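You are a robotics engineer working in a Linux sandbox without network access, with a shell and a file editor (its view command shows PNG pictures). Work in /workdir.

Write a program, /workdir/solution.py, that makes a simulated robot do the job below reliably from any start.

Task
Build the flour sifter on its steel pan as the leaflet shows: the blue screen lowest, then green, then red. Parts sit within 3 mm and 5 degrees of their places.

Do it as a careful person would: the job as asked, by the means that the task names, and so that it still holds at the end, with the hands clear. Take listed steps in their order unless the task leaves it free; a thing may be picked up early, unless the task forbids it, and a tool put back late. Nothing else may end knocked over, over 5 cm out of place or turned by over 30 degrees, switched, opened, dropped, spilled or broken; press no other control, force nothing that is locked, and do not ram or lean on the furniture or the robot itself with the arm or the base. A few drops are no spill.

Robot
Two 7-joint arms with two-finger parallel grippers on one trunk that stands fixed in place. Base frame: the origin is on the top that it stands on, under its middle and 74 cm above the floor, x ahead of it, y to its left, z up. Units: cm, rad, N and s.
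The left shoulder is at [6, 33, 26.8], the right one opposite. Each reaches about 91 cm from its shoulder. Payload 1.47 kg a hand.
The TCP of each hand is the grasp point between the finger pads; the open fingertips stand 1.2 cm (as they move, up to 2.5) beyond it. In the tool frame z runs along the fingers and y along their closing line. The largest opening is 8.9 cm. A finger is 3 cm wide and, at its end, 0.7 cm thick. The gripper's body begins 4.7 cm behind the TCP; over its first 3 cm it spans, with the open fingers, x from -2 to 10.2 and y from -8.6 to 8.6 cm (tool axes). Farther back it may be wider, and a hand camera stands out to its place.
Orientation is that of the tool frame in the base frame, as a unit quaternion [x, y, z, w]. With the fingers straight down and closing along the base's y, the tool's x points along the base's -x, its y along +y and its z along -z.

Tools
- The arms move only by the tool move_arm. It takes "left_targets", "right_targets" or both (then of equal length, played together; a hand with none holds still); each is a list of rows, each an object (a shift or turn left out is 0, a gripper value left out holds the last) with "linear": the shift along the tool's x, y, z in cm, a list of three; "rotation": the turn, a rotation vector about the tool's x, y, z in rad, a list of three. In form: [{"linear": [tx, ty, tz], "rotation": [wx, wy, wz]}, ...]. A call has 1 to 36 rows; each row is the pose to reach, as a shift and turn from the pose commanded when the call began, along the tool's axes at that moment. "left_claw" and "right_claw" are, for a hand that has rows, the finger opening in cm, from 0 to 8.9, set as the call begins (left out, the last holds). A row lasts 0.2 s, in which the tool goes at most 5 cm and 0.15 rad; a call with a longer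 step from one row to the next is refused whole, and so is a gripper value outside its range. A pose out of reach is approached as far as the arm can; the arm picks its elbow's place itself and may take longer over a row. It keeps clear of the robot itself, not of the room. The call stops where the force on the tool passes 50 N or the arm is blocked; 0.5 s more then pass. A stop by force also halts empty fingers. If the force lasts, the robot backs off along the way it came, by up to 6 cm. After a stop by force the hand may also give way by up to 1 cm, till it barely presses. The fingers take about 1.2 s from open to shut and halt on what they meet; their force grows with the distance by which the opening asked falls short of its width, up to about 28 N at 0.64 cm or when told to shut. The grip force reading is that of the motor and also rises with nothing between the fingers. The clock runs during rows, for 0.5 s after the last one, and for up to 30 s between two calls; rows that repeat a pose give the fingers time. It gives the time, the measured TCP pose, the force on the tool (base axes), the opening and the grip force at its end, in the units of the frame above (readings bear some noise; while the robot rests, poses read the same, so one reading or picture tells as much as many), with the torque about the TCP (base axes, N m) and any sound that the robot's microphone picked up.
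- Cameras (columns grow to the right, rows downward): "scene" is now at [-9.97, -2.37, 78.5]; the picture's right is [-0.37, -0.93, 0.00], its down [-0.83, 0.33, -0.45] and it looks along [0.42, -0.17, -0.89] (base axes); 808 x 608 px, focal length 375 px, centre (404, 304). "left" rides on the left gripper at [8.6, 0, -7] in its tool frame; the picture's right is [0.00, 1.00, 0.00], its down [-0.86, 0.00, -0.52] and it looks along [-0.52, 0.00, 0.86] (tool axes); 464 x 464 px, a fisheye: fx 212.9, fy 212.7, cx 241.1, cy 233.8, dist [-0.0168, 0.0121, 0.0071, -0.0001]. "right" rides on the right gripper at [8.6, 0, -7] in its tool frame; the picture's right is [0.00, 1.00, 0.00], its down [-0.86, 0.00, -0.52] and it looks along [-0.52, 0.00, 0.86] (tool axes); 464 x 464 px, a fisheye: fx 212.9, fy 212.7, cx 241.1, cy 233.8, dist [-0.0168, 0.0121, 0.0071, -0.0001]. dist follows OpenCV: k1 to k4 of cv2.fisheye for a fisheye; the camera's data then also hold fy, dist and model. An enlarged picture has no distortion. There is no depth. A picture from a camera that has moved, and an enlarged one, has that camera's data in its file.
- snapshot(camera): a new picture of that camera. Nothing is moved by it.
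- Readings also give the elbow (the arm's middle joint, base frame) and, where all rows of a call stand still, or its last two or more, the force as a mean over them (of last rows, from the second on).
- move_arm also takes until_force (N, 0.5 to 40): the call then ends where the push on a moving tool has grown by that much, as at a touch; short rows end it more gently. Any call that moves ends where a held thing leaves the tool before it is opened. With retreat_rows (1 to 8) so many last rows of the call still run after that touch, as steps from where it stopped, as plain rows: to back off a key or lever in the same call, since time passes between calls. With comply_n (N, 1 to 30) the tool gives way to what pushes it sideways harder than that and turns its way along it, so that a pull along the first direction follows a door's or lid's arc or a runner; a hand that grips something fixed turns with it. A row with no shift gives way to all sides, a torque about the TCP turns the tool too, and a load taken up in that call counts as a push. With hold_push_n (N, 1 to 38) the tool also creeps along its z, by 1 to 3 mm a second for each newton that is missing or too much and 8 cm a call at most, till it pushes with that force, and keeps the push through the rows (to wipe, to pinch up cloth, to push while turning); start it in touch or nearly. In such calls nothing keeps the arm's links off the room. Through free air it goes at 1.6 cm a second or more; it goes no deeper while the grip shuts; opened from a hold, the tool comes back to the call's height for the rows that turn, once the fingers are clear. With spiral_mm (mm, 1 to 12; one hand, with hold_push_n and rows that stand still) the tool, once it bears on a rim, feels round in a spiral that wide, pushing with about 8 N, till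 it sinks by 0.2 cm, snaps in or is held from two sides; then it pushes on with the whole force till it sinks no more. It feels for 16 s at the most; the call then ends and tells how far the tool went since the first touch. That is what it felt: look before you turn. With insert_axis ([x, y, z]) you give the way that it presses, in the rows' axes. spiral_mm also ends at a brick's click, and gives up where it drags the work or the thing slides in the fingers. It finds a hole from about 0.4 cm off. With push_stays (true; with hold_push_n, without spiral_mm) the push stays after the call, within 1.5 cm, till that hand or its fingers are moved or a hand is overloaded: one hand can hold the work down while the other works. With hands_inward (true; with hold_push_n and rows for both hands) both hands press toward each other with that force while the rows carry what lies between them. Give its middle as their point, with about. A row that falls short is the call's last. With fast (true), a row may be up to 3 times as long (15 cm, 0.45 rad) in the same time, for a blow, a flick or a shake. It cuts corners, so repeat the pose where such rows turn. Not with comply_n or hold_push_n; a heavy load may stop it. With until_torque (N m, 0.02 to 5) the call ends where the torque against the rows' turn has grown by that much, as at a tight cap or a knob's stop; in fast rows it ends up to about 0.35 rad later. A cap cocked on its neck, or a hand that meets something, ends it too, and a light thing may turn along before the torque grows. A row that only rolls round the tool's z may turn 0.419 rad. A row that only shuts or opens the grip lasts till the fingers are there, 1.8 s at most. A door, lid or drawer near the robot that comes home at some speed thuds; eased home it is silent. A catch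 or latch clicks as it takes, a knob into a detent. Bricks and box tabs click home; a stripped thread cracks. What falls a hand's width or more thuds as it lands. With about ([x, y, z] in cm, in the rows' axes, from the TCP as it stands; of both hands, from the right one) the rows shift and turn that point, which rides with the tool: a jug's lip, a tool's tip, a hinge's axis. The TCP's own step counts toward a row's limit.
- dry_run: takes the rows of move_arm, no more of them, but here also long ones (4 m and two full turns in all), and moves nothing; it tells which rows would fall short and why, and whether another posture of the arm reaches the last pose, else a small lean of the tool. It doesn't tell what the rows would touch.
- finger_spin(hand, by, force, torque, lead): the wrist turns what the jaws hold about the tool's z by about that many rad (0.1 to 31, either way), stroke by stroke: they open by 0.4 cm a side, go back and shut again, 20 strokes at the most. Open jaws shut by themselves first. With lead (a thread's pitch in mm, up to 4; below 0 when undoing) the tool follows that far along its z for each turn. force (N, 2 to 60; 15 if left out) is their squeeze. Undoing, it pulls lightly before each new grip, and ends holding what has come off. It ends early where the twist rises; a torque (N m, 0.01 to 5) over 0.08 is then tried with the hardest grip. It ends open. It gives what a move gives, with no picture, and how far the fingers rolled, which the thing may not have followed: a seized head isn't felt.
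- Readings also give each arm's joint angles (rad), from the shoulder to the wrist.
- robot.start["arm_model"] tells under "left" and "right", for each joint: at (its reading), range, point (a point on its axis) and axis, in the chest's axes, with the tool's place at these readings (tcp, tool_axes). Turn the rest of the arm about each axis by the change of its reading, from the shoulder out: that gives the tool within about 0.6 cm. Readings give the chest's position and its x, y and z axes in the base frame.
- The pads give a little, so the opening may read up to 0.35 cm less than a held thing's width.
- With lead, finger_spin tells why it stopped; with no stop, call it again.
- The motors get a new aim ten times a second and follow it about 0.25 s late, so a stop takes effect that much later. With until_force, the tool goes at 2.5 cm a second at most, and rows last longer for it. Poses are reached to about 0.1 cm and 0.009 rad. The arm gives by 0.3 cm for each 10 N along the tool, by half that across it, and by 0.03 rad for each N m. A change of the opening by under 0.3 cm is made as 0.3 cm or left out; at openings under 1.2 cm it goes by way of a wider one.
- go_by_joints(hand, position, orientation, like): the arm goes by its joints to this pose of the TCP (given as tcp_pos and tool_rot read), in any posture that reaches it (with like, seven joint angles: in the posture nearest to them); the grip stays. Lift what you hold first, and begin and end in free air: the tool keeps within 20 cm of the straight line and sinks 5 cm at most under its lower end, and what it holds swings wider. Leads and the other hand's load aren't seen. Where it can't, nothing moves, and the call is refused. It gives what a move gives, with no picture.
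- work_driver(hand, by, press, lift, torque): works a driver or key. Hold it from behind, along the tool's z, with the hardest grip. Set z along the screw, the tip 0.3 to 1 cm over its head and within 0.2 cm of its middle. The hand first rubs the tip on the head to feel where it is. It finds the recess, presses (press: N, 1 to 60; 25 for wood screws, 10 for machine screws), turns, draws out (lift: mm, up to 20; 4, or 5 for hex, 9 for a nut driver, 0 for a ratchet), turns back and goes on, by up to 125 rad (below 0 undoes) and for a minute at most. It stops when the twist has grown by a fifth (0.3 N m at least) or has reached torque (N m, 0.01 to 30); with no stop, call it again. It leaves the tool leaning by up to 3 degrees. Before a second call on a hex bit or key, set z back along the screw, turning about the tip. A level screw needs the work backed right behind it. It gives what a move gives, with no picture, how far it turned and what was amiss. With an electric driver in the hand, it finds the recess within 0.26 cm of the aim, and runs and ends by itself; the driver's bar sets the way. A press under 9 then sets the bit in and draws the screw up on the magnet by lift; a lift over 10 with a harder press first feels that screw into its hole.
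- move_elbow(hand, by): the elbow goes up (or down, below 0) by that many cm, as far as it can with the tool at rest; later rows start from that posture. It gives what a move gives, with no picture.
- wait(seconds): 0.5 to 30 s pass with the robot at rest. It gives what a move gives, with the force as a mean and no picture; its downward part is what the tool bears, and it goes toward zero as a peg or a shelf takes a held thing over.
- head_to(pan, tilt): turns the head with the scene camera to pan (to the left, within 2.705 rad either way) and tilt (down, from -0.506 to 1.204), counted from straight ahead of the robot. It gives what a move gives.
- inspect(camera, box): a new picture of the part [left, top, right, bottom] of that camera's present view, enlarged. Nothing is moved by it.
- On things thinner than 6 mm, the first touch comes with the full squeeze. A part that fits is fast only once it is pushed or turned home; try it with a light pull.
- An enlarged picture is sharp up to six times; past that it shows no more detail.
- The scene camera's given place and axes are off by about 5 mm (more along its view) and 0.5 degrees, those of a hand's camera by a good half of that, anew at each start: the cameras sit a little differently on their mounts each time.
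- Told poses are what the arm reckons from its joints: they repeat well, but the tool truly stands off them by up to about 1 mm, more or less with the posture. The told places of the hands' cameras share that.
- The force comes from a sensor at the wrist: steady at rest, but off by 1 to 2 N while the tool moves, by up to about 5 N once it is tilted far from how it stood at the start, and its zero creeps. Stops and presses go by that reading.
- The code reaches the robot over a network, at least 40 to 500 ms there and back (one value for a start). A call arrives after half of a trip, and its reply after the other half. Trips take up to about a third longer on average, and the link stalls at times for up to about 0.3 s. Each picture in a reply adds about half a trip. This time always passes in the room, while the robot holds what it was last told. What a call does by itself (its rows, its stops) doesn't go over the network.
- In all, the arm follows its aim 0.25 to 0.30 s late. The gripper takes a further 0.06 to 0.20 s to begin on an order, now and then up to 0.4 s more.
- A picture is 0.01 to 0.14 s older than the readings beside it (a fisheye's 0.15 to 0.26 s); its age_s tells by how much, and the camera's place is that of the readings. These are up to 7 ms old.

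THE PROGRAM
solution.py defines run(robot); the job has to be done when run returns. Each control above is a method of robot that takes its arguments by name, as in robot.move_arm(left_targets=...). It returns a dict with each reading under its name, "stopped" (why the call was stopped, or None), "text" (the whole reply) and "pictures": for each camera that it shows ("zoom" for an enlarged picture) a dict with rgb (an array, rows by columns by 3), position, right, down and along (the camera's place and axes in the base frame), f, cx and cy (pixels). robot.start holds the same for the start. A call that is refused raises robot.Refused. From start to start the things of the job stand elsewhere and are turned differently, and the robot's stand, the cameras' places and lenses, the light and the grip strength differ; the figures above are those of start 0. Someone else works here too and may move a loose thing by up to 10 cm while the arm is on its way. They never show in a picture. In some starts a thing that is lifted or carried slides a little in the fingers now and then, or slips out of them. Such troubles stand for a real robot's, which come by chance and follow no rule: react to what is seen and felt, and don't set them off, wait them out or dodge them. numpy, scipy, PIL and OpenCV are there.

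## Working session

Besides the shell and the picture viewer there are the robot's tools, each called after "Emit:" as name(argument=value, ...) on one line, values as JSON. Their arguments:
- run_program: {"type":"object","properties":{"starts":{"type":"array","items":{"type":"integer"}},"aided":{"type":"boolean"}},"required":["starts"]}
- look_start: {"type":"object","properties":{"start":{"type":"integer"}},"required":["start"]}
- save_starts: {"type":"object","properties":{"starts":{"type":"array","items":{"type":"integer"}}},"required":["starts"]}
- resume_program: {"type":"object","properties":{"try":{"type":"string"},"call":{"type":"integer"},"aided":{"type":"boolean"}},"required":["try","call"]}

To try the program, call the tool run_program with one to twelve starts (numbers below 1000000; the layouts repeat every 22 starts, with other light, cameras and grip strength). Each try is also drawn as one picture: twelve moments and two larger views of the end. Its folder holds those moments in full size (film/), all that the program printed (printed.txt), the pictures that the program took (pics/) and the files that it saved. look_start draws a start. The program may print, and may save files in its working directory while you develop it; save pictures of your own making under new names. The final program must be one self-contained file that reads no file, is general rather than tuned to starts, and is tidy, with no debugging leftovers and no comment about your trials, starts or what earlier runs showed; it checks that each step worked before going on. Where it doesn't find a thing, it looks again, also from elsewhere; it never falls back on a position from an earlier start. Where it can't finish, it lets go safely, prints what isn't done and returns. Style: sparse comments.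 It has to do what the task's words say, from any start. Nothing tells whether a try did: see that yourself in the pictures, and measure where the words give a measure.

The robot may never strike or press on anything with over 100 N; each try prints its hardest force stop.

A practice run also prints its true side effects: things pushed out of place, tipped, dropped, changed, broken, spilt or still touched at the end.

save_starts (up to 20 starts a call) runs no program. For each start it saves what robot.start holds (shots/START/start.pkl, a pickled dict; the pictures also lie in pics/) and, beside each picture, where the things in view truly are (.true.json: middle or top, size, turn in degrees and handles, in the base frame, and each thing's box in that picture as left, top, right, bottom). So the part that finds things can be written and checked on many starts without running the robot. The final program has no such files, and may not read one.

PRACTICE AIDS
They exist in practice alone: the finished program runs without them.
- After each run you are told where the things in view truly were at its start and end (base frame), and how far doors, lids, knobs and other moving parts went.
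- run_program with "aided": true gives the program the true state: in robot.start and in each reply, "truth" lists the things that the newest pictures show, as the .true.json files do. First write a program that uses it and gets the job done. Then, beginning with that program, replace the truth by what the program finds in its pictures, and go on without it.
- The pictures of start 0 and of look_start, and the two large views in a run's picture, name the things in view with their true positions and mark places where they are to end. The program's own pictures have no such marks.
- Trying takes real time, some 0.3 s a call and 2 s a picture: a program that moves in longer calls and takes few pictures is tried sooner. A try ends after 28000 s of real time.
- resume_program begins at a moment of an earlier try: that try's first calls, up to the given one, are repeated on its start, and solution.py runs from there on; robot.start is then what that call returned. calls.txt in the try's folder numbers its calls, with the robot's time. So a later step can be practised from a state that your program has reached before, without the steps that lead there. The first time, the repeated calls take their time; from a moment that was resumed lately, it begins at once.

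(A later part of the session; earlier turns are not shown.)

Emit:
run_program(starts=[176,178,179,180,181,182,183,184], aided=true)

```text
start 176: the program ran to its end; ended at 499 s after 319 calls; force stops 0; side effects: none; picture: runs/025_start176/film.png
truly, at the start (base frame, cm): sifter pan middle [36.4, -22.3, 1.8], turned -92.0 degrees; sieve frame middle [11.9, -6.0, 2.0], turned -95.0 degrees; fine screen middle [34.2, -33.4, 1.1], turned -4.0 degrees; sweeper middle [43.8, 2.6, 0.8], turned 51.0 degrees; sieve frame middle [19.4, -48.2, 2.0], turned 2.0 degrees; medium screen middle [46.1, -11.7, 1.1], turned -91.0 degrees; sweeper middle [38.8, -55.5, 0.8], turned 158.0 degrees; sieve frame middle [24.8, 1.8, 2.0], turned 161.0 degrees; coarse screen middle [31.4, -45.6, 1.1], turned -91.0 degrees; sweeper middle [22.2, -23.4, 0.8], turned 32.0 degrees; sifter lid middle [46.0, -34.3, 1.5], turned -66.0 degrees; spindle middle [41.5, 17.8, 8.1], turned -90.0 degrees; flour sifter leaflet middle [63.4, -23.0, 13.3], turned -90.0 degrees; spindle holder middle [41.5, 17.8, 1.5], turned -90.0 degrees; ring burr middle [31.8, 24.0, 1.2], turned -90.0 degrees; setting ring middle [39.5, 26.5, 0.5], turned -90.0 degrees
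truly, at the end (base frame, cm): sifter pan middle [40.8, -55.5, 1.8], turned -149.0 degrees; sieve frame middle [40.8, -55.5, 8.2], turned -94.0 degrees; fine screen middle [40.8, -55.4, 5.0], turned -35.0 degrees; sweeper middle [41.4, -54.8, 11.7], turned 48.0 degrees; sieve frame middle [40.9, -55.4, 11.5], turned -43.0 degrees; medium screen middle [40.8, -55.4, 8.3], turned -136.0 degrees; sweeper middle [40.2, -55.0, 5.1], turned 143.0 degrees; sieve frame middle [40.8, -55.4, 4.9], turned 84.0 degrees; coarse screen middle [40.9, -55.4, 11.6], turned -121.0 degrees; sweeper middle [41.5, -55.8, 8.4], turned -29.0 degrees; sifter lid middle [40.9, -55.4, 14.3], turned -126.0 degrees
truly, parts that move: light switch rocker turns from -7 (shut) to 7 (open) degrees: 7 at the start, 7 to 7 on the way, 7 at the end

start 178: the program ran to its end; ended at 536 s after 344 calls; force stops 0; side effects: none; picture: runs/025_start178/film.png
truly, at the start (base frame, cm): sifter pan middle [26.6, -2.1, 1.8], turned 50.0 degrees; sieve frame middle [15.4, 19.2, 2.0], turned -176.0 degrees; fine screen middle [37.2, -36.9, 1.1], turned 127.0 degrees; sweeper middle [12.7, 6.6, 0.8], turned -179.0 degrees; sieve frame middle [10.9, -8.8, 2.0], turned -5.0 degrees; medium screen middle [40.4, 2.1, 1.1], turned -137.0 degrees; sweeper middle [6.0, -20.7, 0.8], turned -167.0 degrees; sieve frame middle [34.1, 16.5, 2.0], turned -124.0 degrees; coarse screen middle [23.5, -35.5, 1.1], turned -49.0 degrees; sweeper middle [21.8, -20.8, 0.8], turned -15.0 degrees; sifter lid middle [35.7, -16.6, 1.5], turned -78.0 degrees; flour sifter leaflet middle [58.4, -8.0, 13.3], turned -90.0 degrees
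truly, at the end (base frame, cm): sifter pan middle [34.9, -7.2, 1.8], turned 47.0 degrees; sieve frame middle [34.9, -7.2, 11.5], turned -147.0 degrees; fine screen middle [34.9, -7.2, 5.0], turned 173.0 degrees; sweeper middle [34.3, -6.9, 5.1], turned 153.0 degrees; sieve frame middle [34.9, -7.2, 4.9], turned 29.0 degrees; medium screen middle [34.8, -7.2, 8.3], turned -141.0 degrees; sweeper middle [34.6, -6.5, 8.4], turned 112.0 degrees; sieve frame middle [34.9, -7.1, 8.2], turned -125.0 degrees; coarse screen middle [34.9, -7.1, 11.6], turned 11.0 degrees; sweeper middle [35.6, -7.1, 11.7], turned 0.0 degrees; sifter lid middle [34.8, -7.1, 14.3], turned -66.0 degrees

start 179: the program ran to its end; ended at 537 s after 341 calls; force stops 0; side effects: none; picture: runs/025_start179/film.png
truly, at the start (base frame, cm): sifter pan middle [45.2, -18.5, 1.8], turned 12.0 degrees; sieve frame middle [25.8, 14.3, 2.0], turned 84.0 degrees; fine screen middle [19.2, 2.5, 1.1], turned 116.0 degrees; sweeper middle [36.3, 23.3, 0.8], turned 60.0 degrees; sieve frame middle [32.7, 2.4, 2.0], turned 161.0 degrees; medium screen middle [59.1, 27.9, 1.1], turned 100.0 degrees; sweeper middle [33.3, -11.2, 0.8], turned -7.0 degrees; sieve frame middle [24.8, 32.0, 2.0], turned -63.0 degrees; coarse screen middle [21.2, -16.5, 1.1], turned 61.0 degrees; sweeper middle [42.4, 14.1, 0.8], turned -105.0 degrees; sifter lid middle [46.9, 2.0, 1.5], turned 163.0 degrees; flour sifter leaflet middle [63.7, 0.3, 13.3], turned -90.0 degrees; light switch rocker middle [73.4, -50.0, 45.3], turned to 7.0 degrees (shut -7.0, open 7.0); spindle middle [41.5, 42.8, 8.1], turned -90.0 degrees; spindle holder middle [41.5, 42.8, 1.5], turned -90.0 degrees
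truly, at the end (base frame, cm): sifter pan middle [33.5, -25.9, 1.8], turned 11.0 degrees; sieve frame middle [33.5, -25.9, 8.2], turned 19.0 degrees; fine screen middle [33.5, -25.8, 5.0], turned 88.0 degrees; sweeper middle [34.1, -25.6, 11.7], turned 15.0 degrees; sieve frame middle [33.5, -25.9, 4.9], turned 126.0 degrees; medium screen middle [33.4, -25.9, 8.3], turned 89.0 degrees; sweeper middle [34.1, -25.4, 5.1], turned 38.0 degrees; sieve frame middle [33.4, -25.8, 11.5], turned -61.0 degrees; coarse screen middle [33.4, -25.8, 11.6], turned 92.0 degrees; sweeper middle [32.9, -26.4, 8.4], turned -134.0 degrees; sifter lid middle [33.4, -25.8, 14.3], turned 103.0 degrees
truly, parts that move: light switch rocker turns from -7 (shut) to 7 (open) degrees: 7 at the start, 7 to 7 on the way, 7 at the end

start 180: the program ran to its end; ended at 665 s after 400 calls; force stops 0; side effects: none; picture: runs/025_start180/film.png
truly, at the start (base frame, cm): sifter pan middle [14.2, 5.9, 1.8], turned -72.0 degrees; sieve frame middle [15.4, 21.5, 2.0], turned 49.0 degrees; fine screen middle [29.0, -6.1, 1.1], turned -105.0 degrees; sweeper middle [42.4, 19.2, 0.8], turned 164.0 degrees; sieve frame middle [11.8, -10.7, 2.0], turned -165.0 degrees; medium screen middle [30.9, 18.7, 1.1], turned 57.0 degrees; sweeper middle [41.3, -15.5, 0.8], turned -169.0 degrees; sieve frame middle [29.7, 33.1, 2.0], turned -102.0 degrees; coarse screen middle [26.7, -17.7, 1.1], turned -82.0 degrees; sweeper middle [35.2, 4.8, 0.8], turned 135.0 degrees; sifter lid middle [43.5, -5.0, 1.5], turned -90.0 degrees; flour sifter leaflet middle [58.4, 2.0, 13.3], turned -90.0 degrees; light switch rocker middle [68.4, -50.0, 45.3], turned to 7.0 degrees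 (shut -7.0, open 7.0); spindle middle [36.5, 42.8, 8.1], turned -90.0 degrees
truly, at the end (base frame, cm): sifter pan middle [49.3, 32.4, 1.8], turned -8.0 degrees; sieve frame middle [49.4, 32.4, 11.5], turned 28.0 degrees; sieve frame middle [49.4, 32.4, 4.9], turned 171.0 degrees; sweeper middle [46.9, -31.0, 0.8], turned 144.0 degrees; sieve frame middle [49.4, 32.4, 8.2], turned -62.0 degrees; coarse screen middle [49.5, 32.4, 11.6], turned -22.0 degrees; sifter lid middle [43.5, -5.0, 1.5], turned -90.0 degrees
truly, parts that move: light switch rocker turns from -7 (shut) to 7 (open) degrees: 7 at the start, 7 to 7 on the way, 7 at the end

start 181: the program ran to its end; ended at 574 s after 329 calls; force stops 0; side effects: none; picture: runs/025_start181/film.png
truly, at the start (base frame, cm): sifter pan middle [36.5, -4.9, 1.8], turned -94.0 degrees; sieve frame middle [21.3, 3.1, 2.0], turned 151.0 degrees; fine screen middle [28.9, -19.3, 1.1], turned -74.0 degrees; sweeper middle [33.6, 5.6, 0.8], turned 148.0 degrees; sieve frame middle [15.4, -11.9, 2.0], turned -57.0 degrees; medium screen middle [52.4, 28.9, 1.1], turned 120.0 degrees; sweeper middle [49.5, -30.4, 0.8], turned -156.0 degrees; sieve frame middle [31.3, 17.5, 2.0], turned 105.0 degrees; coarse screen middle [34.0, -32.1, 1.1], turned -64.0 degrees; sweeper middle [42.2, 9.5, 0.8], turned 90.0 degrees; sifter lid middle [48.5, -10.0, 1.5], turned -90.0 degrees; flour sifter leaflet middle [64.0, -1.8, 13.3], turned -89.0 degrees; light switch rocker middle [73.4, -55.0, 45.3], turned to 7.0 degrees (shut -7.0, open 7.0)
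truly, at the end (base frame, cm): sifter pan middle [37.2, -22.9, 1.8], turned -89.0 degrees; sieve frame middle [37.3, -22.9, 11.5], turned 110.0 degrees; fine screen middle [37.3, -22.9, 5.0], turned -59.0 degrees; sweeper middle [36.9, -22.3, 5.1], turned 119.0 degrees; sieve frame middle [37.2, -22.9, 4.9], turned -99.0 degrees; medium screen middle [37.3, -22.9, 8.3], turned 75.0 degrees; sweeper middle [36.6, -23.2, 11.7], turned -158.0 degrees; sieve frame middle [37.3, -23.0, 8.2], turned 75.0 degrees; coarse screen middle [37.2, -22.9, 11.6], turned -48.0 degrees; sweeper middle [37.6, -22.2, 8.4], turned 64.0 degrees; sifter lid middle [37.2, -22.8, 14.3], turned -120.0 degrees
truly, parts that move: light switch rocker turns from -7 (shut) to 7 (open) degrees: 7 at the start, 7 to 7 on the way, 7 at the end

start 182: the program ran to its end; ended at 441 s after 282 calls; force stops 0; side effects: none; picture: runs/025_start182/film.png
truly, at the start (base frame, cm): sifter pan middle [27.6, 3.0, 1.8], turned 89.0 degrees; sieve frame middle [10.0, 10.3, 2.0], turned -101.0 degrees; fine screen middle [28.7, -8.1, 1.1], turned -99.0 degrees; sweeper middle [48.2, 32.3, 0.8], turned -166.0 degrees; sieve frame middle [13.7, -4.8, 2.0], turned -149.0 degrees; medium screen middle [32.5, 16.2, 1.1], turned -114.0 degrees; sweeper middle [36.5, -26.6, 0.8], turned 169.0 degrees; sieve frame middle [21.6, 35.4, 2.0], turned 78.0 degrees; coarse screen middle [12.4, -20.6, 1.1], turned -41.0 degrees; sweeper middle [22.3, 20.2, 0.8], turned -11.0 degrees; sifter lid middle [42.9, 0.1, 1.5], turned -98.0 degrees; flour sifter leaflet middle [58.5, 1.8, 13.3], turned -90.0 degrees; spindle middle [36.5, 42.8, 8.1], turned -90.0 degrees
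truly, at the end (base frame, cm): sifter pan middle [27.2, 1.1, 1.8], turned 89.0 degrees; sieve frame middle [27.2, 1.1, 4.9], turned -112.0 degrees; fine screen middle [27.3, 1.1, 5.0], turned -84.0 degrees; sweeper middle [26.5, 1.2, 11.7], turned 171.0 degrees; sieve frame middle [27.2, 1.1, 8.2], turned -148.0 degrees; medium screen middle [27.3, 1.1, 8.3], turned -114.0 degrees; sweeper middle [26.7, 0.7, 5.1], turned -146.0 degrees; sieve frame middle [27.2, 1.1, 11.5], turned 108.0 degrees; coarse screen middle [27.2, 1.1, 11.6], turned -41.0 degrees; sweeper middle [27.9, 0.7, 8.4], turned -26.0 degrees; sifter lid middle [27.2, 1.1, 14.3], turned -120.0 degrees

start 183: the program ran to its end; ended at 414 s after 282 calls; force stops 0; side effects: none; picture: runs/025_start183/film.png
truly, at the start (base frame, cm): sifter pan middle [35.1, 2.3, 1.8], turned -83.0 degrees; sieve frame middle [21.3, 12.5, 2.0], turned -64.0 degrees; fine screen middle [35.5, -9.9, 1.1], turned -94.0 degrees; sweeper middle [11.4, 15.3, 0.8], turned -179.0 degrees; sieve frame middle [13.8, -3.8, 2.0], turned 171.0 degrees; medium screen middle [35.7, 15.7, 1.1], turned -62.0 degrees; sweeper middle [41.0, -20.0, 0.8], turned 139.0 degrees; sieve frame middle [49.6, 32.4, 2.0], turned -175.0 degrees; coarse screen middle [29.1, -27.5, 1.1], turned -14.0 degrees; sweeper middle [46.0, 18.6, 0.8], turned -87.0 degrees; sifter lid middle [48.5, -5.0, 1.5], turned -90.0 degrees; flour sifter leaflet middle [64.2, 1.1, 13.3], turned -90.0 degrees; light switch rocker middle [73.4, -50.0, 45.3], turned to 7.0 degrees (shut -7.0, open 7.0)
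truly, at the end (base frame, cm): sifter pan middle [25.2, 0.9, 1.8], turned -83.0 degrees; sieve frame middle [25.3, 0.9, 8.2], turned -80.0 degrees; fine screen middle [25.3, 0.9, 5.0], turned -79.0 degrees; sieve frame middle [25.2, 0.9, 4.9], turned 162.0 degrees; medium screen middle [25.2, 0.9, 8.3], turned -62.0 degrees; sweeper middle [24.5, 1.1, 5.1], turned 169.0 degrees; sieve frame middle [25.3, 0.9, 11.5], turned 110.0 degrees; coarse screen middle [25.3, 0.9, 11.6], turned 29.0 degrees; sweeper middle [24.8, 0.4, 11.7], turned -132.0 degrees; sifter lid middle [25.2, 0.9, 14.3], turned -99.0 degrees
truly, parts that move: light switch rocker turns from -7 (shut) to 7 (open) degrees: 7 at the start, 7 to 7 on the way, 7 at the end

start 184: the program ran to its end; ended at 693 s after 359 calls; force stops 0; side effects: none; picture: runs/025_start184/film.png
truly, at the start (base frame, cm): sifter pan middle [31.1, 1.7, 1.8], turned -178.0 degrees; sieve frame middle [12.2, 10.2, 2.0], turned -108.0 degrees; fine screen middle [32.0, -10.4, 1.1], turned -99.0 degrees; sweeper middle [49.5, 31.3, 0.8], turned 11.0 degrees; sieve frame middle [13.5, -4.0, 2.0], turned -118.0 degrees; medium screen middle [27.7, 15.5, 1.1], turned -82.0 degrees; sweeper middle [32.4, -24.9, 0.8], turned 172.0 degrees; sieve frame middle [19.9, 27.8, 2.0], turned -177.0 degrees; coarse screen middle [10.8, -17.9, 1.1], turned -94.0 degrees; sweeper middle [39.9, 14.2, 0.8], turned 166.0 degrees; sifter lid middle [43.5, -5.0, 1.5], turned -90.0 degrees; flour sifter leaflet middle [58.4, 2.0, 13.3], turned -90.0 degrees; light switch rocker middle [68.4, -50.0, 45.3], turned to 7.0 degrees (shut -7.0, open 7.0); spindle middle [36.5, 42.8, 8.1], turned -90.0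 degrees
truly, at the end (base frame, cm): sifter pan middle [25.8, -16.9, 1.8], turned 171.0 degrees; sieve frame middle [25.9, -16.9, 8.2], turned 171.0 degrees; fine screen middle [25.9, -16.9, 5.0], turned -54.0 degrees; sweeper middle [26.6, -17.1, 5.1], turned -21.0 degrees; sieve frame middle [25.8, -16.8, 4.9], turned -133.0 degrees; medium screen middle [25.9, -16.9, 8.3], turned -97.0 degrees; sweeper middle [25.1, -16.9, 11.7], turned -174.0 degrees; sieve frame middle [25.9, -16.9, 11.5], turned -164.0 degrees; coarse screen middle [25.9, -16.8, 11.6], turned -65.0 degrees; sweeper middle [25.5, -16.3, 8.4], turned 122.0 degrees; sifter lid middle [25.8, -16.9, 14.3], turned -165.0 degrees
truly, parts that move: light switch rocker turns from -7 (shut) to 7 (open) degrees: 7 at the start, 7 to 7 on the way, 7 at the end
```

```bash
cd /workdir; ls runs | tail -30; wc -l dev/main.py; cat dev/mk.sh; cat dev/lg.sh
```

```text
022_start161
022_start162
022_start163
022_start164
022_start165
022_start166
023_start154
023_start162
023_start167
023_start168
023_start169
023_start170
023_start171
023_start172
023_start173
023_start174
024_start154
024_start162
024_start173
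024_start175
024_start176
024_start177
025_start176
025_start178
025_start179
025_start180
025_start181
025_start182
025_start183
025_start184
987 dev/main.py
#!/bin/bash
cd /workdir/dev; (cat main.py hook.py; [ -n "$1" ] && sed "s/_SETS_/$1/" fault.py) > ../solution.py; true
#!/bin/bash
# short report of troubles
for d in "$@"; do echo "## $d $(tail -2 $d/log.txt | cut -c8-60 | tr '\n' ' ')"; grep -E "NOTE|REFUSED|HIGH|CRASH|TROUBLE|INJECT|Error" $d/log.txt | cut -c1-150; done
```

```bash
cd /workdir; sed -n 1,500p dev/main.py
```

```text
"""Builds the flour sifter on its pan. Units are cm, rad and N; places are in the base frame."""
from collections import namedtuple
from dataclasses import dataclass, field, replace
from itertools import product

import cv2
import numpy as np
from numpy.linalg import norm
from scipy.ndimage import maximum_filter
from scipy.signal import fftconvolve
from scipy.spatial.transform import Rotation


@dataclass(frozen=True)
class Shape:
    radius: float
    height: float
    edges: list         # circles that show in a picture: radius, height
    solids: list        # rings that block the view: inner and outer radius, foot, top
    tip: float = 0.0    # height of the fingertips over the foot in the grip
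    offset: float = 0.0  # distance of the grip from the axis
    width: float = 0.0  # thickness at the grip
    entry: float = 0.0  # way from the first possible touch down to the seat

    @property
    def inside(self):
        """Whether it goes into a frame, not onto it."""
        return self.radius < 4.1


FRAME = Shape(4.4, 4.0, [(4.39, 3.99), (4.19, 4.01), (4.09, 3.9), (3.37, 1.0), (4.4, 0.74)],
              [(4.15, 4.35, 0.7, 3.9)], tip=2.0, offset=4.12, width=0.55, entry=0.7)
SCREEN = Shape(4.0, 2.2, [(4.0, 0.9), (3.49, 0.91), (4.01, 0.18), (0.89, 0.35), (0.6, 2.05), (0.44, 2.21)],
               [(3.55, 3.93, 0, 0.87), (0, 0.52, 0, 2.05)], tip=0.7, width=1.18, entry=3.0)
PAN = Shape(4.4, 3.6, [(4.39, 3.59), (4.19, 3.6), (4.09, 3.51)], [(4.15, 4.35, 0, 3.5)])
SWEEPER = Shape(3.3, 1.6, [(1.035, 1.6), (0.665, 1.6), (1.04, 0.03)], [(0.72, 1.0, 0, 1.56)],
                tip=0.72, width=2.06, entry=1.8)
LID = Shape(4.4, 3.0, [(4.39, 0.88), (4.29, 1.02), (1.09, 2.81), (0.9, 3.02)],
            [(0, 4.25, 0, 0.85), (0, 1.02, 0, 2.8)], tip=1.35, width=2.18, entry=0.7)
SHAPES = {'pan': PAN, 'frame': FRAME, 'sweeper': SWEEPER, 'lid': LID,
          'blue screen': SCREEN, 'green screen': SCREEN, 'red screen': SCREEN}

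# The leaflet's order, with the height of each part's foot.
ORDER = [('pan', 0.0),
         ('frame', 2.9), ('blue screen', 3.9), ('sweeper', 4.3),
         ('frame', 6.2), ('green screen', 7.2), ('sweeper', 7.6),
         ('frame', 9.5), ('red screen', 10.5), ('sweeper', 10.9),
         ('lid', 12.8)]

UP = np.array([0.0, 0.0, 1.0])
OUTWARD = dict(left=1, right=-1)
SHOULDER = {side: np.array([6.0, 33.0 * sign]) for side, sign in OUTWARD.items()}
TRUNK = [(0.0, 0.0, 4.5, 60.0)] + [(*place, 6.5, 35.0) for place in SHOULDER.values()]
YAWS = np.radians(np.arange(0, 360, 15))
FINGERTIP = 2.5
WRIST = 24.7
CREEP = 0.05  # of the hand away from its shoulder, as it comes down on something
TONES = np.float32([[1 / 3, 1 / 3, 1 / 3], [1, 0, -1], [-0.5, 1, -0.5]])


class Trouble(Exception):
    """A step did not go as it should."""


@dataclass(eq=False)
class Part:
    name: str
    at: np.ndarray  # middle of its foot
    tilt: np.ndarray = field(default_factory=lambda: np.zeros(3))  # rotation vector

    @property
    def shape(self):
        return SHAPES[self.name]

    def shifted(self, by):
        return replace(self, at=self.at + by)

    def sits_at(self, seat):
        misfit = norm(self.at - seat) + self.shape.radius * norm(self.tilt)
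        return misfit < (1.0 if self.shape is SWEEPER else 0.4)


# Geometry

def wrap(angle):
    return (angle + np.pi) % (2 * np.pi) - np.pi


def ramp(value, low, high):
    return np.clip((value - low) / (high - low), 0, 1)


def steps(reach, step):
    n = int(np.ceil(reach / step - 1e-6))
    return np.arange(-n, n + 1) * step


def grid(*axes):
    return np.stack(np.meshgrid(*axes, indexing='ij'), -1).reshape(-1, len(axes))


def block(*spans):
    return grid(*[np.linspace(low, high, int(np.ceil((high - low) / 2)) + 1) for low, high in spans])


def circle(radius, height, n):
    angles = np.linspace(0, 2 * np.pi, n, endpoint=False)
    return np.c_[radius * np.cos(angles), radius * np.sin(angles), np.full(n, height)]


def in_solids(points, solids):
    r, z = np.hypot(points[..., 0], points[..., 1]), points[..., 2]
    return np.any([(r >= inner) & (r <= outer) & (z > foot) & (z < top) for inner, outer, foot, top in solids], 0)


def attitude(pose):
    """A pose is x, y, z, the bearing of the hand's camera, and the fingers' lean toward it."""
    return Rotation.from_euler('ZY', [pose[3] + np.pi, pose[4] + np.pi])


def raised(pose, by):
    return pose + [0, 0, by, 0, 0]


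def at_height(pose, height):
    return raised(pose, height - pose[2])


def trace(way, step, turn):
    poses = []
    for a, b in zip(way, way[1:]):
        n = int(max(norm(b[:3] - a[:3]) / step, norm(b[3:] - a[3:]) / turn)) + 1
        poses += list(np.linspace(a, b, n + 1)[1:])
    return np.array(poses)


def hand_points(opening):
    """Points on the hand's outside, in the tool frame."""
    gap = opening / 2
    finger = np.vstack([block((-1.6, 1.6), (gap, gap + 0.7), (1.6, FINGERTIP)),
                        block((-1.6, 1.6), (gap + 1.5, gap + 1.5), (-2, 1.6)),
                        block((-1.4, 1.4), (gap + 2, 5.4 + 0.4 * opening), (-6, -2.8))])
    return np.vstack([finger, finger * [1, -1, 1],
                      block((-2.6, 2.6), (-5.2, 5.2), (-4.6, -4.6)), block((-3.6, 7.5), (-1, 1), (-10, -10)),
                      block((-5.8, -5.8), (-1.8, 1.8), (-12, -8)), block((7.5, 11), (-1.6, 1.6), (-9.5, -6.6)),
                      circle(5.8, -11, 12), circle(5, -17, 12), circle(5, -23, 12)])


def in_hand(points, opening):
    x, y, z = abs(points[..., 0]), abs(points[..., 1]) - opening / 2, points[..., 2]
    finger = (x < 2) & (y > -0.3) & (y < np.interp(z, [-6, -1, 1.8, 2], [13, 1.9, 1.9, 1.1])) & (z < 2.8)
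    return finger | ((x < 3) & (y < 5) & (z < -4.2))


# Pictures

def project(pic, points):
    d = np.asarray(points, float) - pic['position']
    x, y, z = d @ pic['right'], d @ pic['down'], d @ pic['along']
    if pic.get('model') == 'fisheye':
        r = np.hypot(x, y)
        angle = np.arctan2(r, z)
        scale = angle * np.polyval([*pic['dist'][::-1], 1], angle ** 2) / np.maximum(r, 1e-9)
    else:
        scale = 1 / np.maximum(z, 1e-3)
    return np.stack([pic['cx'] + pic['f'] * x * scale, pic['cy'] + pic.get('fy', pic['f']) * y * scale], -1)


def sample(image, uv):
    uv = np.clip(uv, -1e4, 1e4).astype(np.float32)
    return cv2.remap(image, uv[..., 0], uv[..., 1], cv2.INTER_LINEAR)


def blur(image, sigma):
    return cv2.GaussianBlur(image.astype(np.float32), (0, 0), sigma)


def edge_field(pic, shape, sigma):
    weights = np.float32([0.35 if shape is SCREEN else 1, 1.3, 1.3])  # a mesh is full of colourless edges
    image = blur(pic['rgb'], sigma)
    level = (blur(image, 4 * sigma) + 8) * 8 / sigma
    gx, gy = (cv2.Sobel(image, -1, *order) / level @ (TONES.T * weights) for order in ((1, 0), (0, 1)))
    return np.dstack([(gx * gx).sum(2), (gx * gy).sum(2), (gy * gy).sum(2)])


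def edge_at(edges, uv, normal):
    """Strength of the edge across `normal`, and how well it runs that way."""
    e = sample(edges, uv)
    u, v = normal[..., 0], normal[..., 1]
    across = np.maximum(e[..., 0] * u * u + 2 * e[..., 1] * u * v + e[..., 2] * v * v, 0)
    return np.sqrt(across), (across / (e[..., 0] + e[..., 2] + 1e-9)) ** 3


def edge_votes(edges, uv, normal):
    strength, aligned = edge_at(edges, uv, normal)
    return (strength / np.hypot(strength, 0.05) * aligned).mean(1)


def outline(pic, part, hides):
    """The points of a part's edges that are in view, from its foot, and their normals in the picture."""
    shape, at, tilt = part.shape, part.at, Rotation.from_rotvec(part.tilt).as_matrix()
    points = np.vstack([circle(r, z, 96 if r > 2 or shape is SWEEPER else 32) for r, z in shape.edges]) @ tilt.T
    rays = points[:, None] + (pic['position'] - at - points)[:, None] * np.linspace(0.004, 0.85, 150)[:, None]
    uv = project(pic, at + points)
    seen = ~(in_solids(rays @ tilt, shape.solids) | hides(at + rays)).any(1)
    seen &= (uv > 6).all(1) & (uv < np.array(pic['rgb'].shape[1::-1]) - 7).all(1)
    along = project(pic, at + points + 0.01 * np.cross(tilt[:, 2], points)) - uv
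    normal = along[:, ::-1] * [1, -1] / norm(along, axis=1)[:, None]
    return points[seen], normal[seen]


def fit_edges(pic, guess, span, depth, hides):
    """Fits a part within `span` across and `depth` along the sight; also gives the share of its edges found."""
    sight = guess.at - pic['position']
    scale = pic['f'] / norm(sight)
    basis = np.array([[1, 0, 0], [0, 1, 0], sight / sight[2]])

    points, normal = outline(pic, guess, hides)
    if len(points) < 40:
        return guess, 0.0
    edges = edge_field(pic, guess.shape, max(1.5, 0.05 * scale))
    places = guess.at + grid(steps(span, 0.1), steps(span, 0.1), steps(max(depth - 0.3, 0), 0.3)) @ basis
    votes = np.concatenate([edge_votes(edges, project(pic, some[:, None] + points[::3]), normal[::3])
                            for some in np.array_split(places, len(places) // 1000 + 1)])
    at = places[np.argmax(votes)]

    points, normal = outline(pic, replace(guess, at=at), hides)
    if len(points) < 40:
        return guess, 0.0
    uv = project(pic, at + points)
    motions = [*np.eye(3), *(np.cross(axis, points) for axis in np.eye(3)[:2])]
    gain = np.stack([((project(pic, at + points + 0.002 * motion) - uv) * normal).sum(1) / (0.002 * scale)
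                     for motion in motions], 1)
    line = steps(0.5, 0.01)
    strength, aligned = edge_at(edge_field(pic, guess.shape, max(0.8, 0.016 * scale)),
                                uv[:, None] + normal[:, None] * line[:, None] * scale, normal[:, None])
    strength = cv2.GaussianBlur(strength, (0, 1), 1.5)
    crests = (strength > np.roll(strength, 1, 1)) & (strength > np.roll(strength, -1, 1))
    crests = crests * aligned * strength ** 2 / (strength ** 2 + 0.015 ** 2)

    def settle(change):
        for _ in range(20):
            weight = crests * np.exp(-0.5 * ((line - (gain @ change)[:, None]) / 0.025) ** 2)
            stiffness = gain.T @ (gain * weight.sum(1)[:, None]) + np.diag([0.01, 0.01, 0.01, 40, 40])
            change = np.linalg.solve(stiffness, gain.T @ (weight @ line))
        return Part(guess.name, at + change[:3], guess.tilt + [*change[3:], 0]), weight.sum(1).mean()

    shifts = grid(steps(0.21, 0.03), steps(0.21, 0.03), steps(min(depth, 0.48), 0.06)) @ basis
    nearness = crests @ np.exp(-0.5 * ((line[:, None] - line) / 0.025) ** 2)
    index = np.clip(np.rint((shifts @ gain[:, :3].T - line[0]) * 100).astype(int), 0, len(line) - 1)
    votes = nearness[np.arange(len(points)), index].sum(1)
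    return max((settle(np.r_[shift, 0, 0]) for shift in shifts[np.argsort(-votes)[:36:5]]), key=lambda fit: fit[1])


def fit_tilted(pic, guess, hides):
    """Like fit_edges for a part that lies askew: draws poses at random, then ever closer round the best."""
    points, normal = (rows[::3] for rows in outline(pic, guess, hides))
    if len(points) < 14:
        return guess, 0.0
    middle = guess.shape.height / 2 * UP
    points = Rotation.from_rotvec(-guess.tilt).apply(points) - middle
    scale = pic['f'] / norm(guess.at - pic['position'])
    random = np.random.default_rng(0)
    poses = np.r_[guess.at + middle, guess.tilt] + random.uniform(-1, 1, (20000, 6)) * [2, 2, 1.5, 0.35, 0.35, 0]
    for width, keep in zip(np.geomspace(0.16, 0.02, 9), np.geomspace(2000, 10, 9).astype(int)):
        places = poses[:, None, :3] + points @ Rotation.from_rotvec(-poses[:, 3:]).as_matrix()
        edges = edge_field(pic, guess.shape, max(1.2, 0.6 * width * scale))
        best = poses[np.argsort(-edge_votes(edges, project(pic, places), normal))[:keep]]
        spread = width * np.array([1, 1, 1.5, 0.25, 0.25, 0])
        poses = np.vstack([best, random.choice(best, 10000) + random.normal(0, spread, (10000, 6))])
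    centre, tilt = best[0, :3], best[0, 3:]
    return fit_edges(pic, Part(guess.name, centre - Rotation.from_rotvec(tilt).apply(middle), tilt), 0.3, 0.3, hides)


CELL = 0.2
XS, YS = np.arange(-6, 76, CELL), np.arange(-70, 64, CELL)
GROUND = grid(XS, YS, [0]).reshape(len(XS), len(YS), 3)
PATCH = steps(5.4, CELL)[:, None] + 1j * steps(5.4, CELL)


def ring_mean(image, inner, outer, turns=0):
    """Mean over an annulus round each cell, or its harmonic with so many turns."""
    kernel = ((abs(PATCH) >= inner) & (abs(PATCH) <= outer)) * np.exp(-1j * turns * np.angle(PATCH))
    mean = fftconvolve(image, kernel[::-1, ::-1] / abs(kernel).sum(), 'same')
    return mean if turns else mean.real


def peaks(score, least):
    cells = np.argwhere((score == maximum_filter(score, 21)) & (score > least))
    return [(score[i, j], GROUND[i, j].copy()) for i, j in cells]


def opened(mask, rows, columns):
    return cv2.morphologyEx(mask.astype(np.uint8), cv2.MORPH_OPEN, np.ones((rows, columns), np.uint8))


class Overview:
    """A picture laid flat on the table, in tones (light, warm, green) relative to the wood."""

    def __init__(self, pic):
        self.pic = pic
        self.image = np.log(blur(pic['rgb'], 0.7) + 8) @ TONES.T
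        uv = project(pic, GROUND)
        self.seen = norm(GROUND - pic['position'], axis=2) < 1.7 * pic['position'][2]
        self.seen &= sample(blur(pic['rgb'].max(2), 2), uv) > 12
        tones = sample(self.image, uv)[self.seen]
        tones = tones[tones[:, 0] > np.percentile(tones[:, 0], 90) - 0.9]
        self.image -= np.median(tones[tones[:, 1] > np.percentile(tones[:, 1], 85) - 0.15], axis=0)

    def tones(self, height):
        return sample(self.image, project(self.pic, GROUND + height * UP)).transpose(2, 0, 1)

    def grey(self, height):
        return ramp(self.tones(height)[1], -0.1, -0.25)

    def rims(self, height):
        gx, gy = np.gradient(self.tones(height) * np.float32([0.5, 1, 1])[:, None, None], axis=(1, 2))
        slope = gx + 1j * gy
        bearing = (slope * slope).sum(0) / ((abs(slope) ** 2).sum(0) + 0.02 ** 2)
        return ring_mean(bearing, 4.1, 4.55, 2).real

    def parts(self):
        """The parts that stand on the table, the surest first."""
        light, warm, green = self.tones(0.9)
        colours = dict(blue=ramp(warm, -0.5, -0.85), green=ramp(green, 0.08, 0.28),
                       red=ramp(green, -0.1, -0.3) * ramp(warm, -0.25, 0))
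        scores = {f'{name} screen': 0.3 + ring_mean(tint, 3.5, 4.0) - ring_mean(tint, 2, 3) - ring_mean(tint, 4.6, 5.2)
                  for name, tint in colours.items()}
        plain = (ring_mean(sum(colours.values()), 0, 5) < 0.05) & (ring_mean(light, 2.4, 5.4) > -0.85)
        plain &= ring_mean(ramp(self.tones(3.8)[0], -0.5, -0.8), 4.8, 5.4) < 0.42

        knob_light, knob_warm, _ = self.tones(2.5)
        knob = ring_mean(knob_light, 0, 0.8) - ring_mean(light, 2.4, 4) < -0.3
        knob &= ring_mean(knob_warm, 0, 0.8) - ring_mean(warm, 2.4, 4) > 0.15
        grey = self.grey(0.9)
        disc = (ring_mean(grey, 2.4, 4) > 0.8) & (ring_mean(grey, 4.8, 5.4) < 0.6)
        scores['lid'] = 1.25 * self.rims(0.9) * (plain & knob & disc)

        grey = self.grey(3.8)
        inside = ring_mean(grey, 0, 3.8)
        wall = self.rims(3.8) * (plain & (ring_mean(grey, 3.8, 4.4) > 0.5) & (ring_mean(grey, 4.8, 5.4) < 0.65))
        scores['frame'] = wall * (inside < 0.78)
        scores['pan'] = wall * ((inside > 0.9) & ~knob)

        _, warm, green = self.tones(0.45)
        orange = ramp(warm, 0.1, 0.6) * ramp(green, -0.5, -0.3)
        hub = np.maximum(ring_mean(orange, 0, 1.2), 0) * (abs(ring_mean(green, 0, 1.2) + 0.04) < 0.13)
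        arms = abs(ring_mean(orange, 1.7, 3.1, 3)) / (ring_mean(orange, 1.7, 3.1) + 0.015)
        scores['sweeper'] = 1.25 * np.sqrt(hub) * arms

        free = ring_mean(self.seen, 0, 4.5) > 0.97
        for x, y, radius, _ in TRUNK:
            free &= norm(GROUND - [x, y, 0], axis=2) > radius + 2
        found = [(value, Part(name, at)) for name, score in scores.items() for value, at in peaks(score * free, 0.62)]
        found = [part for _, part in sorted(found, key=lambda entry: -entry[0])]
        return [part for i, part in enumerate(found) if all(norm(part.at - other.at) > 3.5 for other in found[:i])]

    def leaflets(self):
        """The x of the leaflets' common foot line, and each one's span in y."""
        grey = self.grey(0) > 0.5
        foot = np.roll(grey, -2, 0) & np.roll(grey, -40, 0) & ~np.roll(grey, 2, 0) & self.seen
        lengths = foot.sum(1) * CELL * (XS > 30) * (XS < 66)
        if lengths.max() < 15:
            return None
        row = int(np.argmax(lengths > 0.6 * lengths.max())) + 1
        count, runs = cv2.connectedComponents(opened((grey & self.seen)[None, row + 4], 1, 25))
        spans = [runs[0] == i for i in range(1, count)]
        return XS[row], [YS[span][[0, -1]] for span in spans if foot[row - 3:row + 4, span].any(0).mean() > 0.4]

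    def clutter(self):
        """Coloured or dark things on the table, as x, y and radius."""
        light, warm, green = self.tones(0)
        odd = (warm > 0.18) | (light < -0.8) | (abs(green) > 0.2)
        wood = ~odd & (warm > -0.15) & self.seen
        table = YS[wood.sum(0) * CELL > 12][0] + 1 < GROUND[..., 1]
        contours, _ = cv2.findContours(opened(odd & table & self.seen & (GROUND[..., 0] > 12), 9, 9),
                                       cv2.RETR_EXTERNAL, cv2.CHAIN_APPROX_SIMPLE)
        circles = [cv2.minEnclosingCircle(contour) for contour in contours]
        return [(XS[0] + row * CELL, YS[0] + column * CELL, size * CELL) for (column, row), size in circles]


class Calibration:
    """Kalman filter for the middles of the pan and of the stack's rim, and for each hand camera's error."""

    COLUMNS = dict(pan=slice(0, 2), rim=slice(2, 4), left=slice(4, 7), right=slice(7, 10))

    def __init__(self):
        self.state = np.zeros(10)
        self.cover = np.diag([0] * 4 + [0.25 ** 2] * 6)

    def __getitem__(self, name):
        return self.state[self.COLUMNS[name]]

    def doubt(self, name):
        return np.sqrt(np.diag(self.cover)[self.COLUMNS[name]].max())

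    def stack_moved(self, place):
        self.state[:4] += np.tile(place[:2] - self['rim'], 2)
        self.cover[:4, :4] += np.tile(np.eye(2), (2, 2)) * 9

    def rim_touched(self):
        self.cover[2:4, 2:4] += np.eye(2) * 0.12 ** 2

    def update(self, seen, noise, **terms):
        rows = np.zeros((len(seen), len(self.state)))
        for name, matrix in terms.items():
            rows[:, self.COLUMNS[name]] = matrix
        gain = self.cover @ rows.T @ np.linalg.inv(rows @ self.cover @ rows.T + np.eye(len(seen)) * noise ** 2)
        self.state += gain @ (seen - rows @ self.state)
        self.cover -= gain @ rows @ self.cover


class Arm:
    def __init__(self, robot, side):
        self.robot, self.side = robot, side
        self.read(robot.start)
        self.lens = robot.start['pictures'][side]
        self.mount = {key: self.rotation.inv().apply(self.lens[key]) for key in ('right', 'down', 'along')}
        self.eye = self.to_tool(self.lens['position'])

    def read(self, reply):
        self.position = np.array(reply[f'{self.side}_tcp_pos'], float)
        self.rotation = Rotation.from_quat(reply[f'{self.side}_tool_rot'])
        self.opening = reply[f'{self.side}_opening']
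        return reply

    def to_tool(self, points):
        return (points - self.position) @ self.rotation.as_matrix()

    def to_base(self, point):
        return self.position + self.rotation.apply(point)

    def azimuth(self, position):
        x, y = position[:2] - SHOULDER[self.side]
        middle = 0.5 * OUTWARD[self.side]
        return middle + wrap(np.arctan2(y, x) - middle)

    def pose_at(self, position, yaw, lean):
        azimuth = self.azimuth(position)
        return np.r_[position, azimuth + wrap(yaw - azimuth), lean]

    @property
    def pose(self):
        _, y, z = self.rotation.as_matrix().T
        yaw = np.arctan2(y[1], y[0]) + np.pi / 2
        return self.pose_at(self.position, yaw, np.arcsin(z[:2] @ [np.cos(yaw), np.sin(yaw)]))

    def bringing(self, hold, place, yaw, lean):
        """The pose that has the tool-frame point `hold` at `place`."""
        return self.pose_at(place - attitude([0, 0, 0, yaw, lean]).apply(hold), yaw, lean)

    def strain(self, pose):
        """How awkward a pose is for this arm; infinite where it is surely out of reach."""
        wrist = (pose[:3] - attitude(pose).apply(WRIST * UP))[:2]
        reach, roll = norm(wrist - SHOULDER[self.side]), abs(pose[3] - self.azimuth(pose))
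        if roll > 2.4 or not 18.5 < reach < 68 or min(norm(wrist - place) for place in SHOULDER.values()) < 17:
            return np.inf
        return 0.5 * roll + 0.03 * abs(reach - 38) + max(0, 22 - reach, 0.2 * (reach - 58)) + 4 * abs(pose[4])

    def rows(self, poses):
        inverse, rows, last = self.rotation.inv(), [], np.zeros(3)
        for pose in poses:
            turn = (inverse * attitude(pose)).as_rotvec()
            last = turn * (1 - 2 * np.pi / norm(turn)) if norm(turn - last) > np.pi else turn
            rows.append(dict(linear=self.to_tool(pose[:3]).tolist(), rotation=last.tolist()))
        return {f'{self.side}_targets': rows}

    def reaches(self, *way):
        try:
            return self.robot.dry_run(**self.rows(trace([self.pose, *way], 10, 0.6)))['text'].startswith('every')
        except self.robot.Refused:
            return False

    def move(self, *way, step=4.0):
        poses = trace([self.pose, *way, way[-1], way[-1]], step, 0.13)
        while len(poses):
            count = min(36, int(np.sum(np.cumsum(abs(poses[:, 3] - self.pose[3]) > 2.8) == 0)))
            reply = self.read(self.robot.move_arm(**self.rows(poses[:count])))
            if reply['stopped'] or norm(self.position - poses[count - 1, :3]) > 1.0:
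                raise Trouble(f"{self.side} arm: {reply['stopped'] or 'fell short'}")
            poses = poses[count:]

    def lower(self, pose):
        """Goes gently to `pose`; tells whether a touch ended the move."""
        poses = trace([self.pose, pose], max(0.35, norm(pose[:3] - self.position) / 30), 0.13)
        touched = bool(self.read(self.robot.move_arm(**self.rows(poses), until_force=4))['stopped'])
        if not touched and norm(self.position - pose[:3]) > 0.4:
            raise Trouble(f'{self.side} arm: fell short')
        return touched

    def grip(self, opening):
        self.read(self.robot.move_arm(**{f'{self.side}_targets': [dict(linear=[0, 0, 0])],
                                         f'{self.side}_claw': opening}))

    def swing(self, degrees, reach):
        """Goes high over the table, so many degrees outward from straight ahead, with the elbow up."""
        yaw = OUTWARD[self.side] * np.radians(degrees)
        pose = np.r_[SHOULDER[self.side] + reach * np.array([np.cos(yaw), np.sin(yaw)]), 31, yaw, 0]
        self.read(self.robot.go_by_joints(hand=self.side, position=pose[:3].tolist(),
                                          orientation=attitude(pose).as_quat().tolist(),
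```

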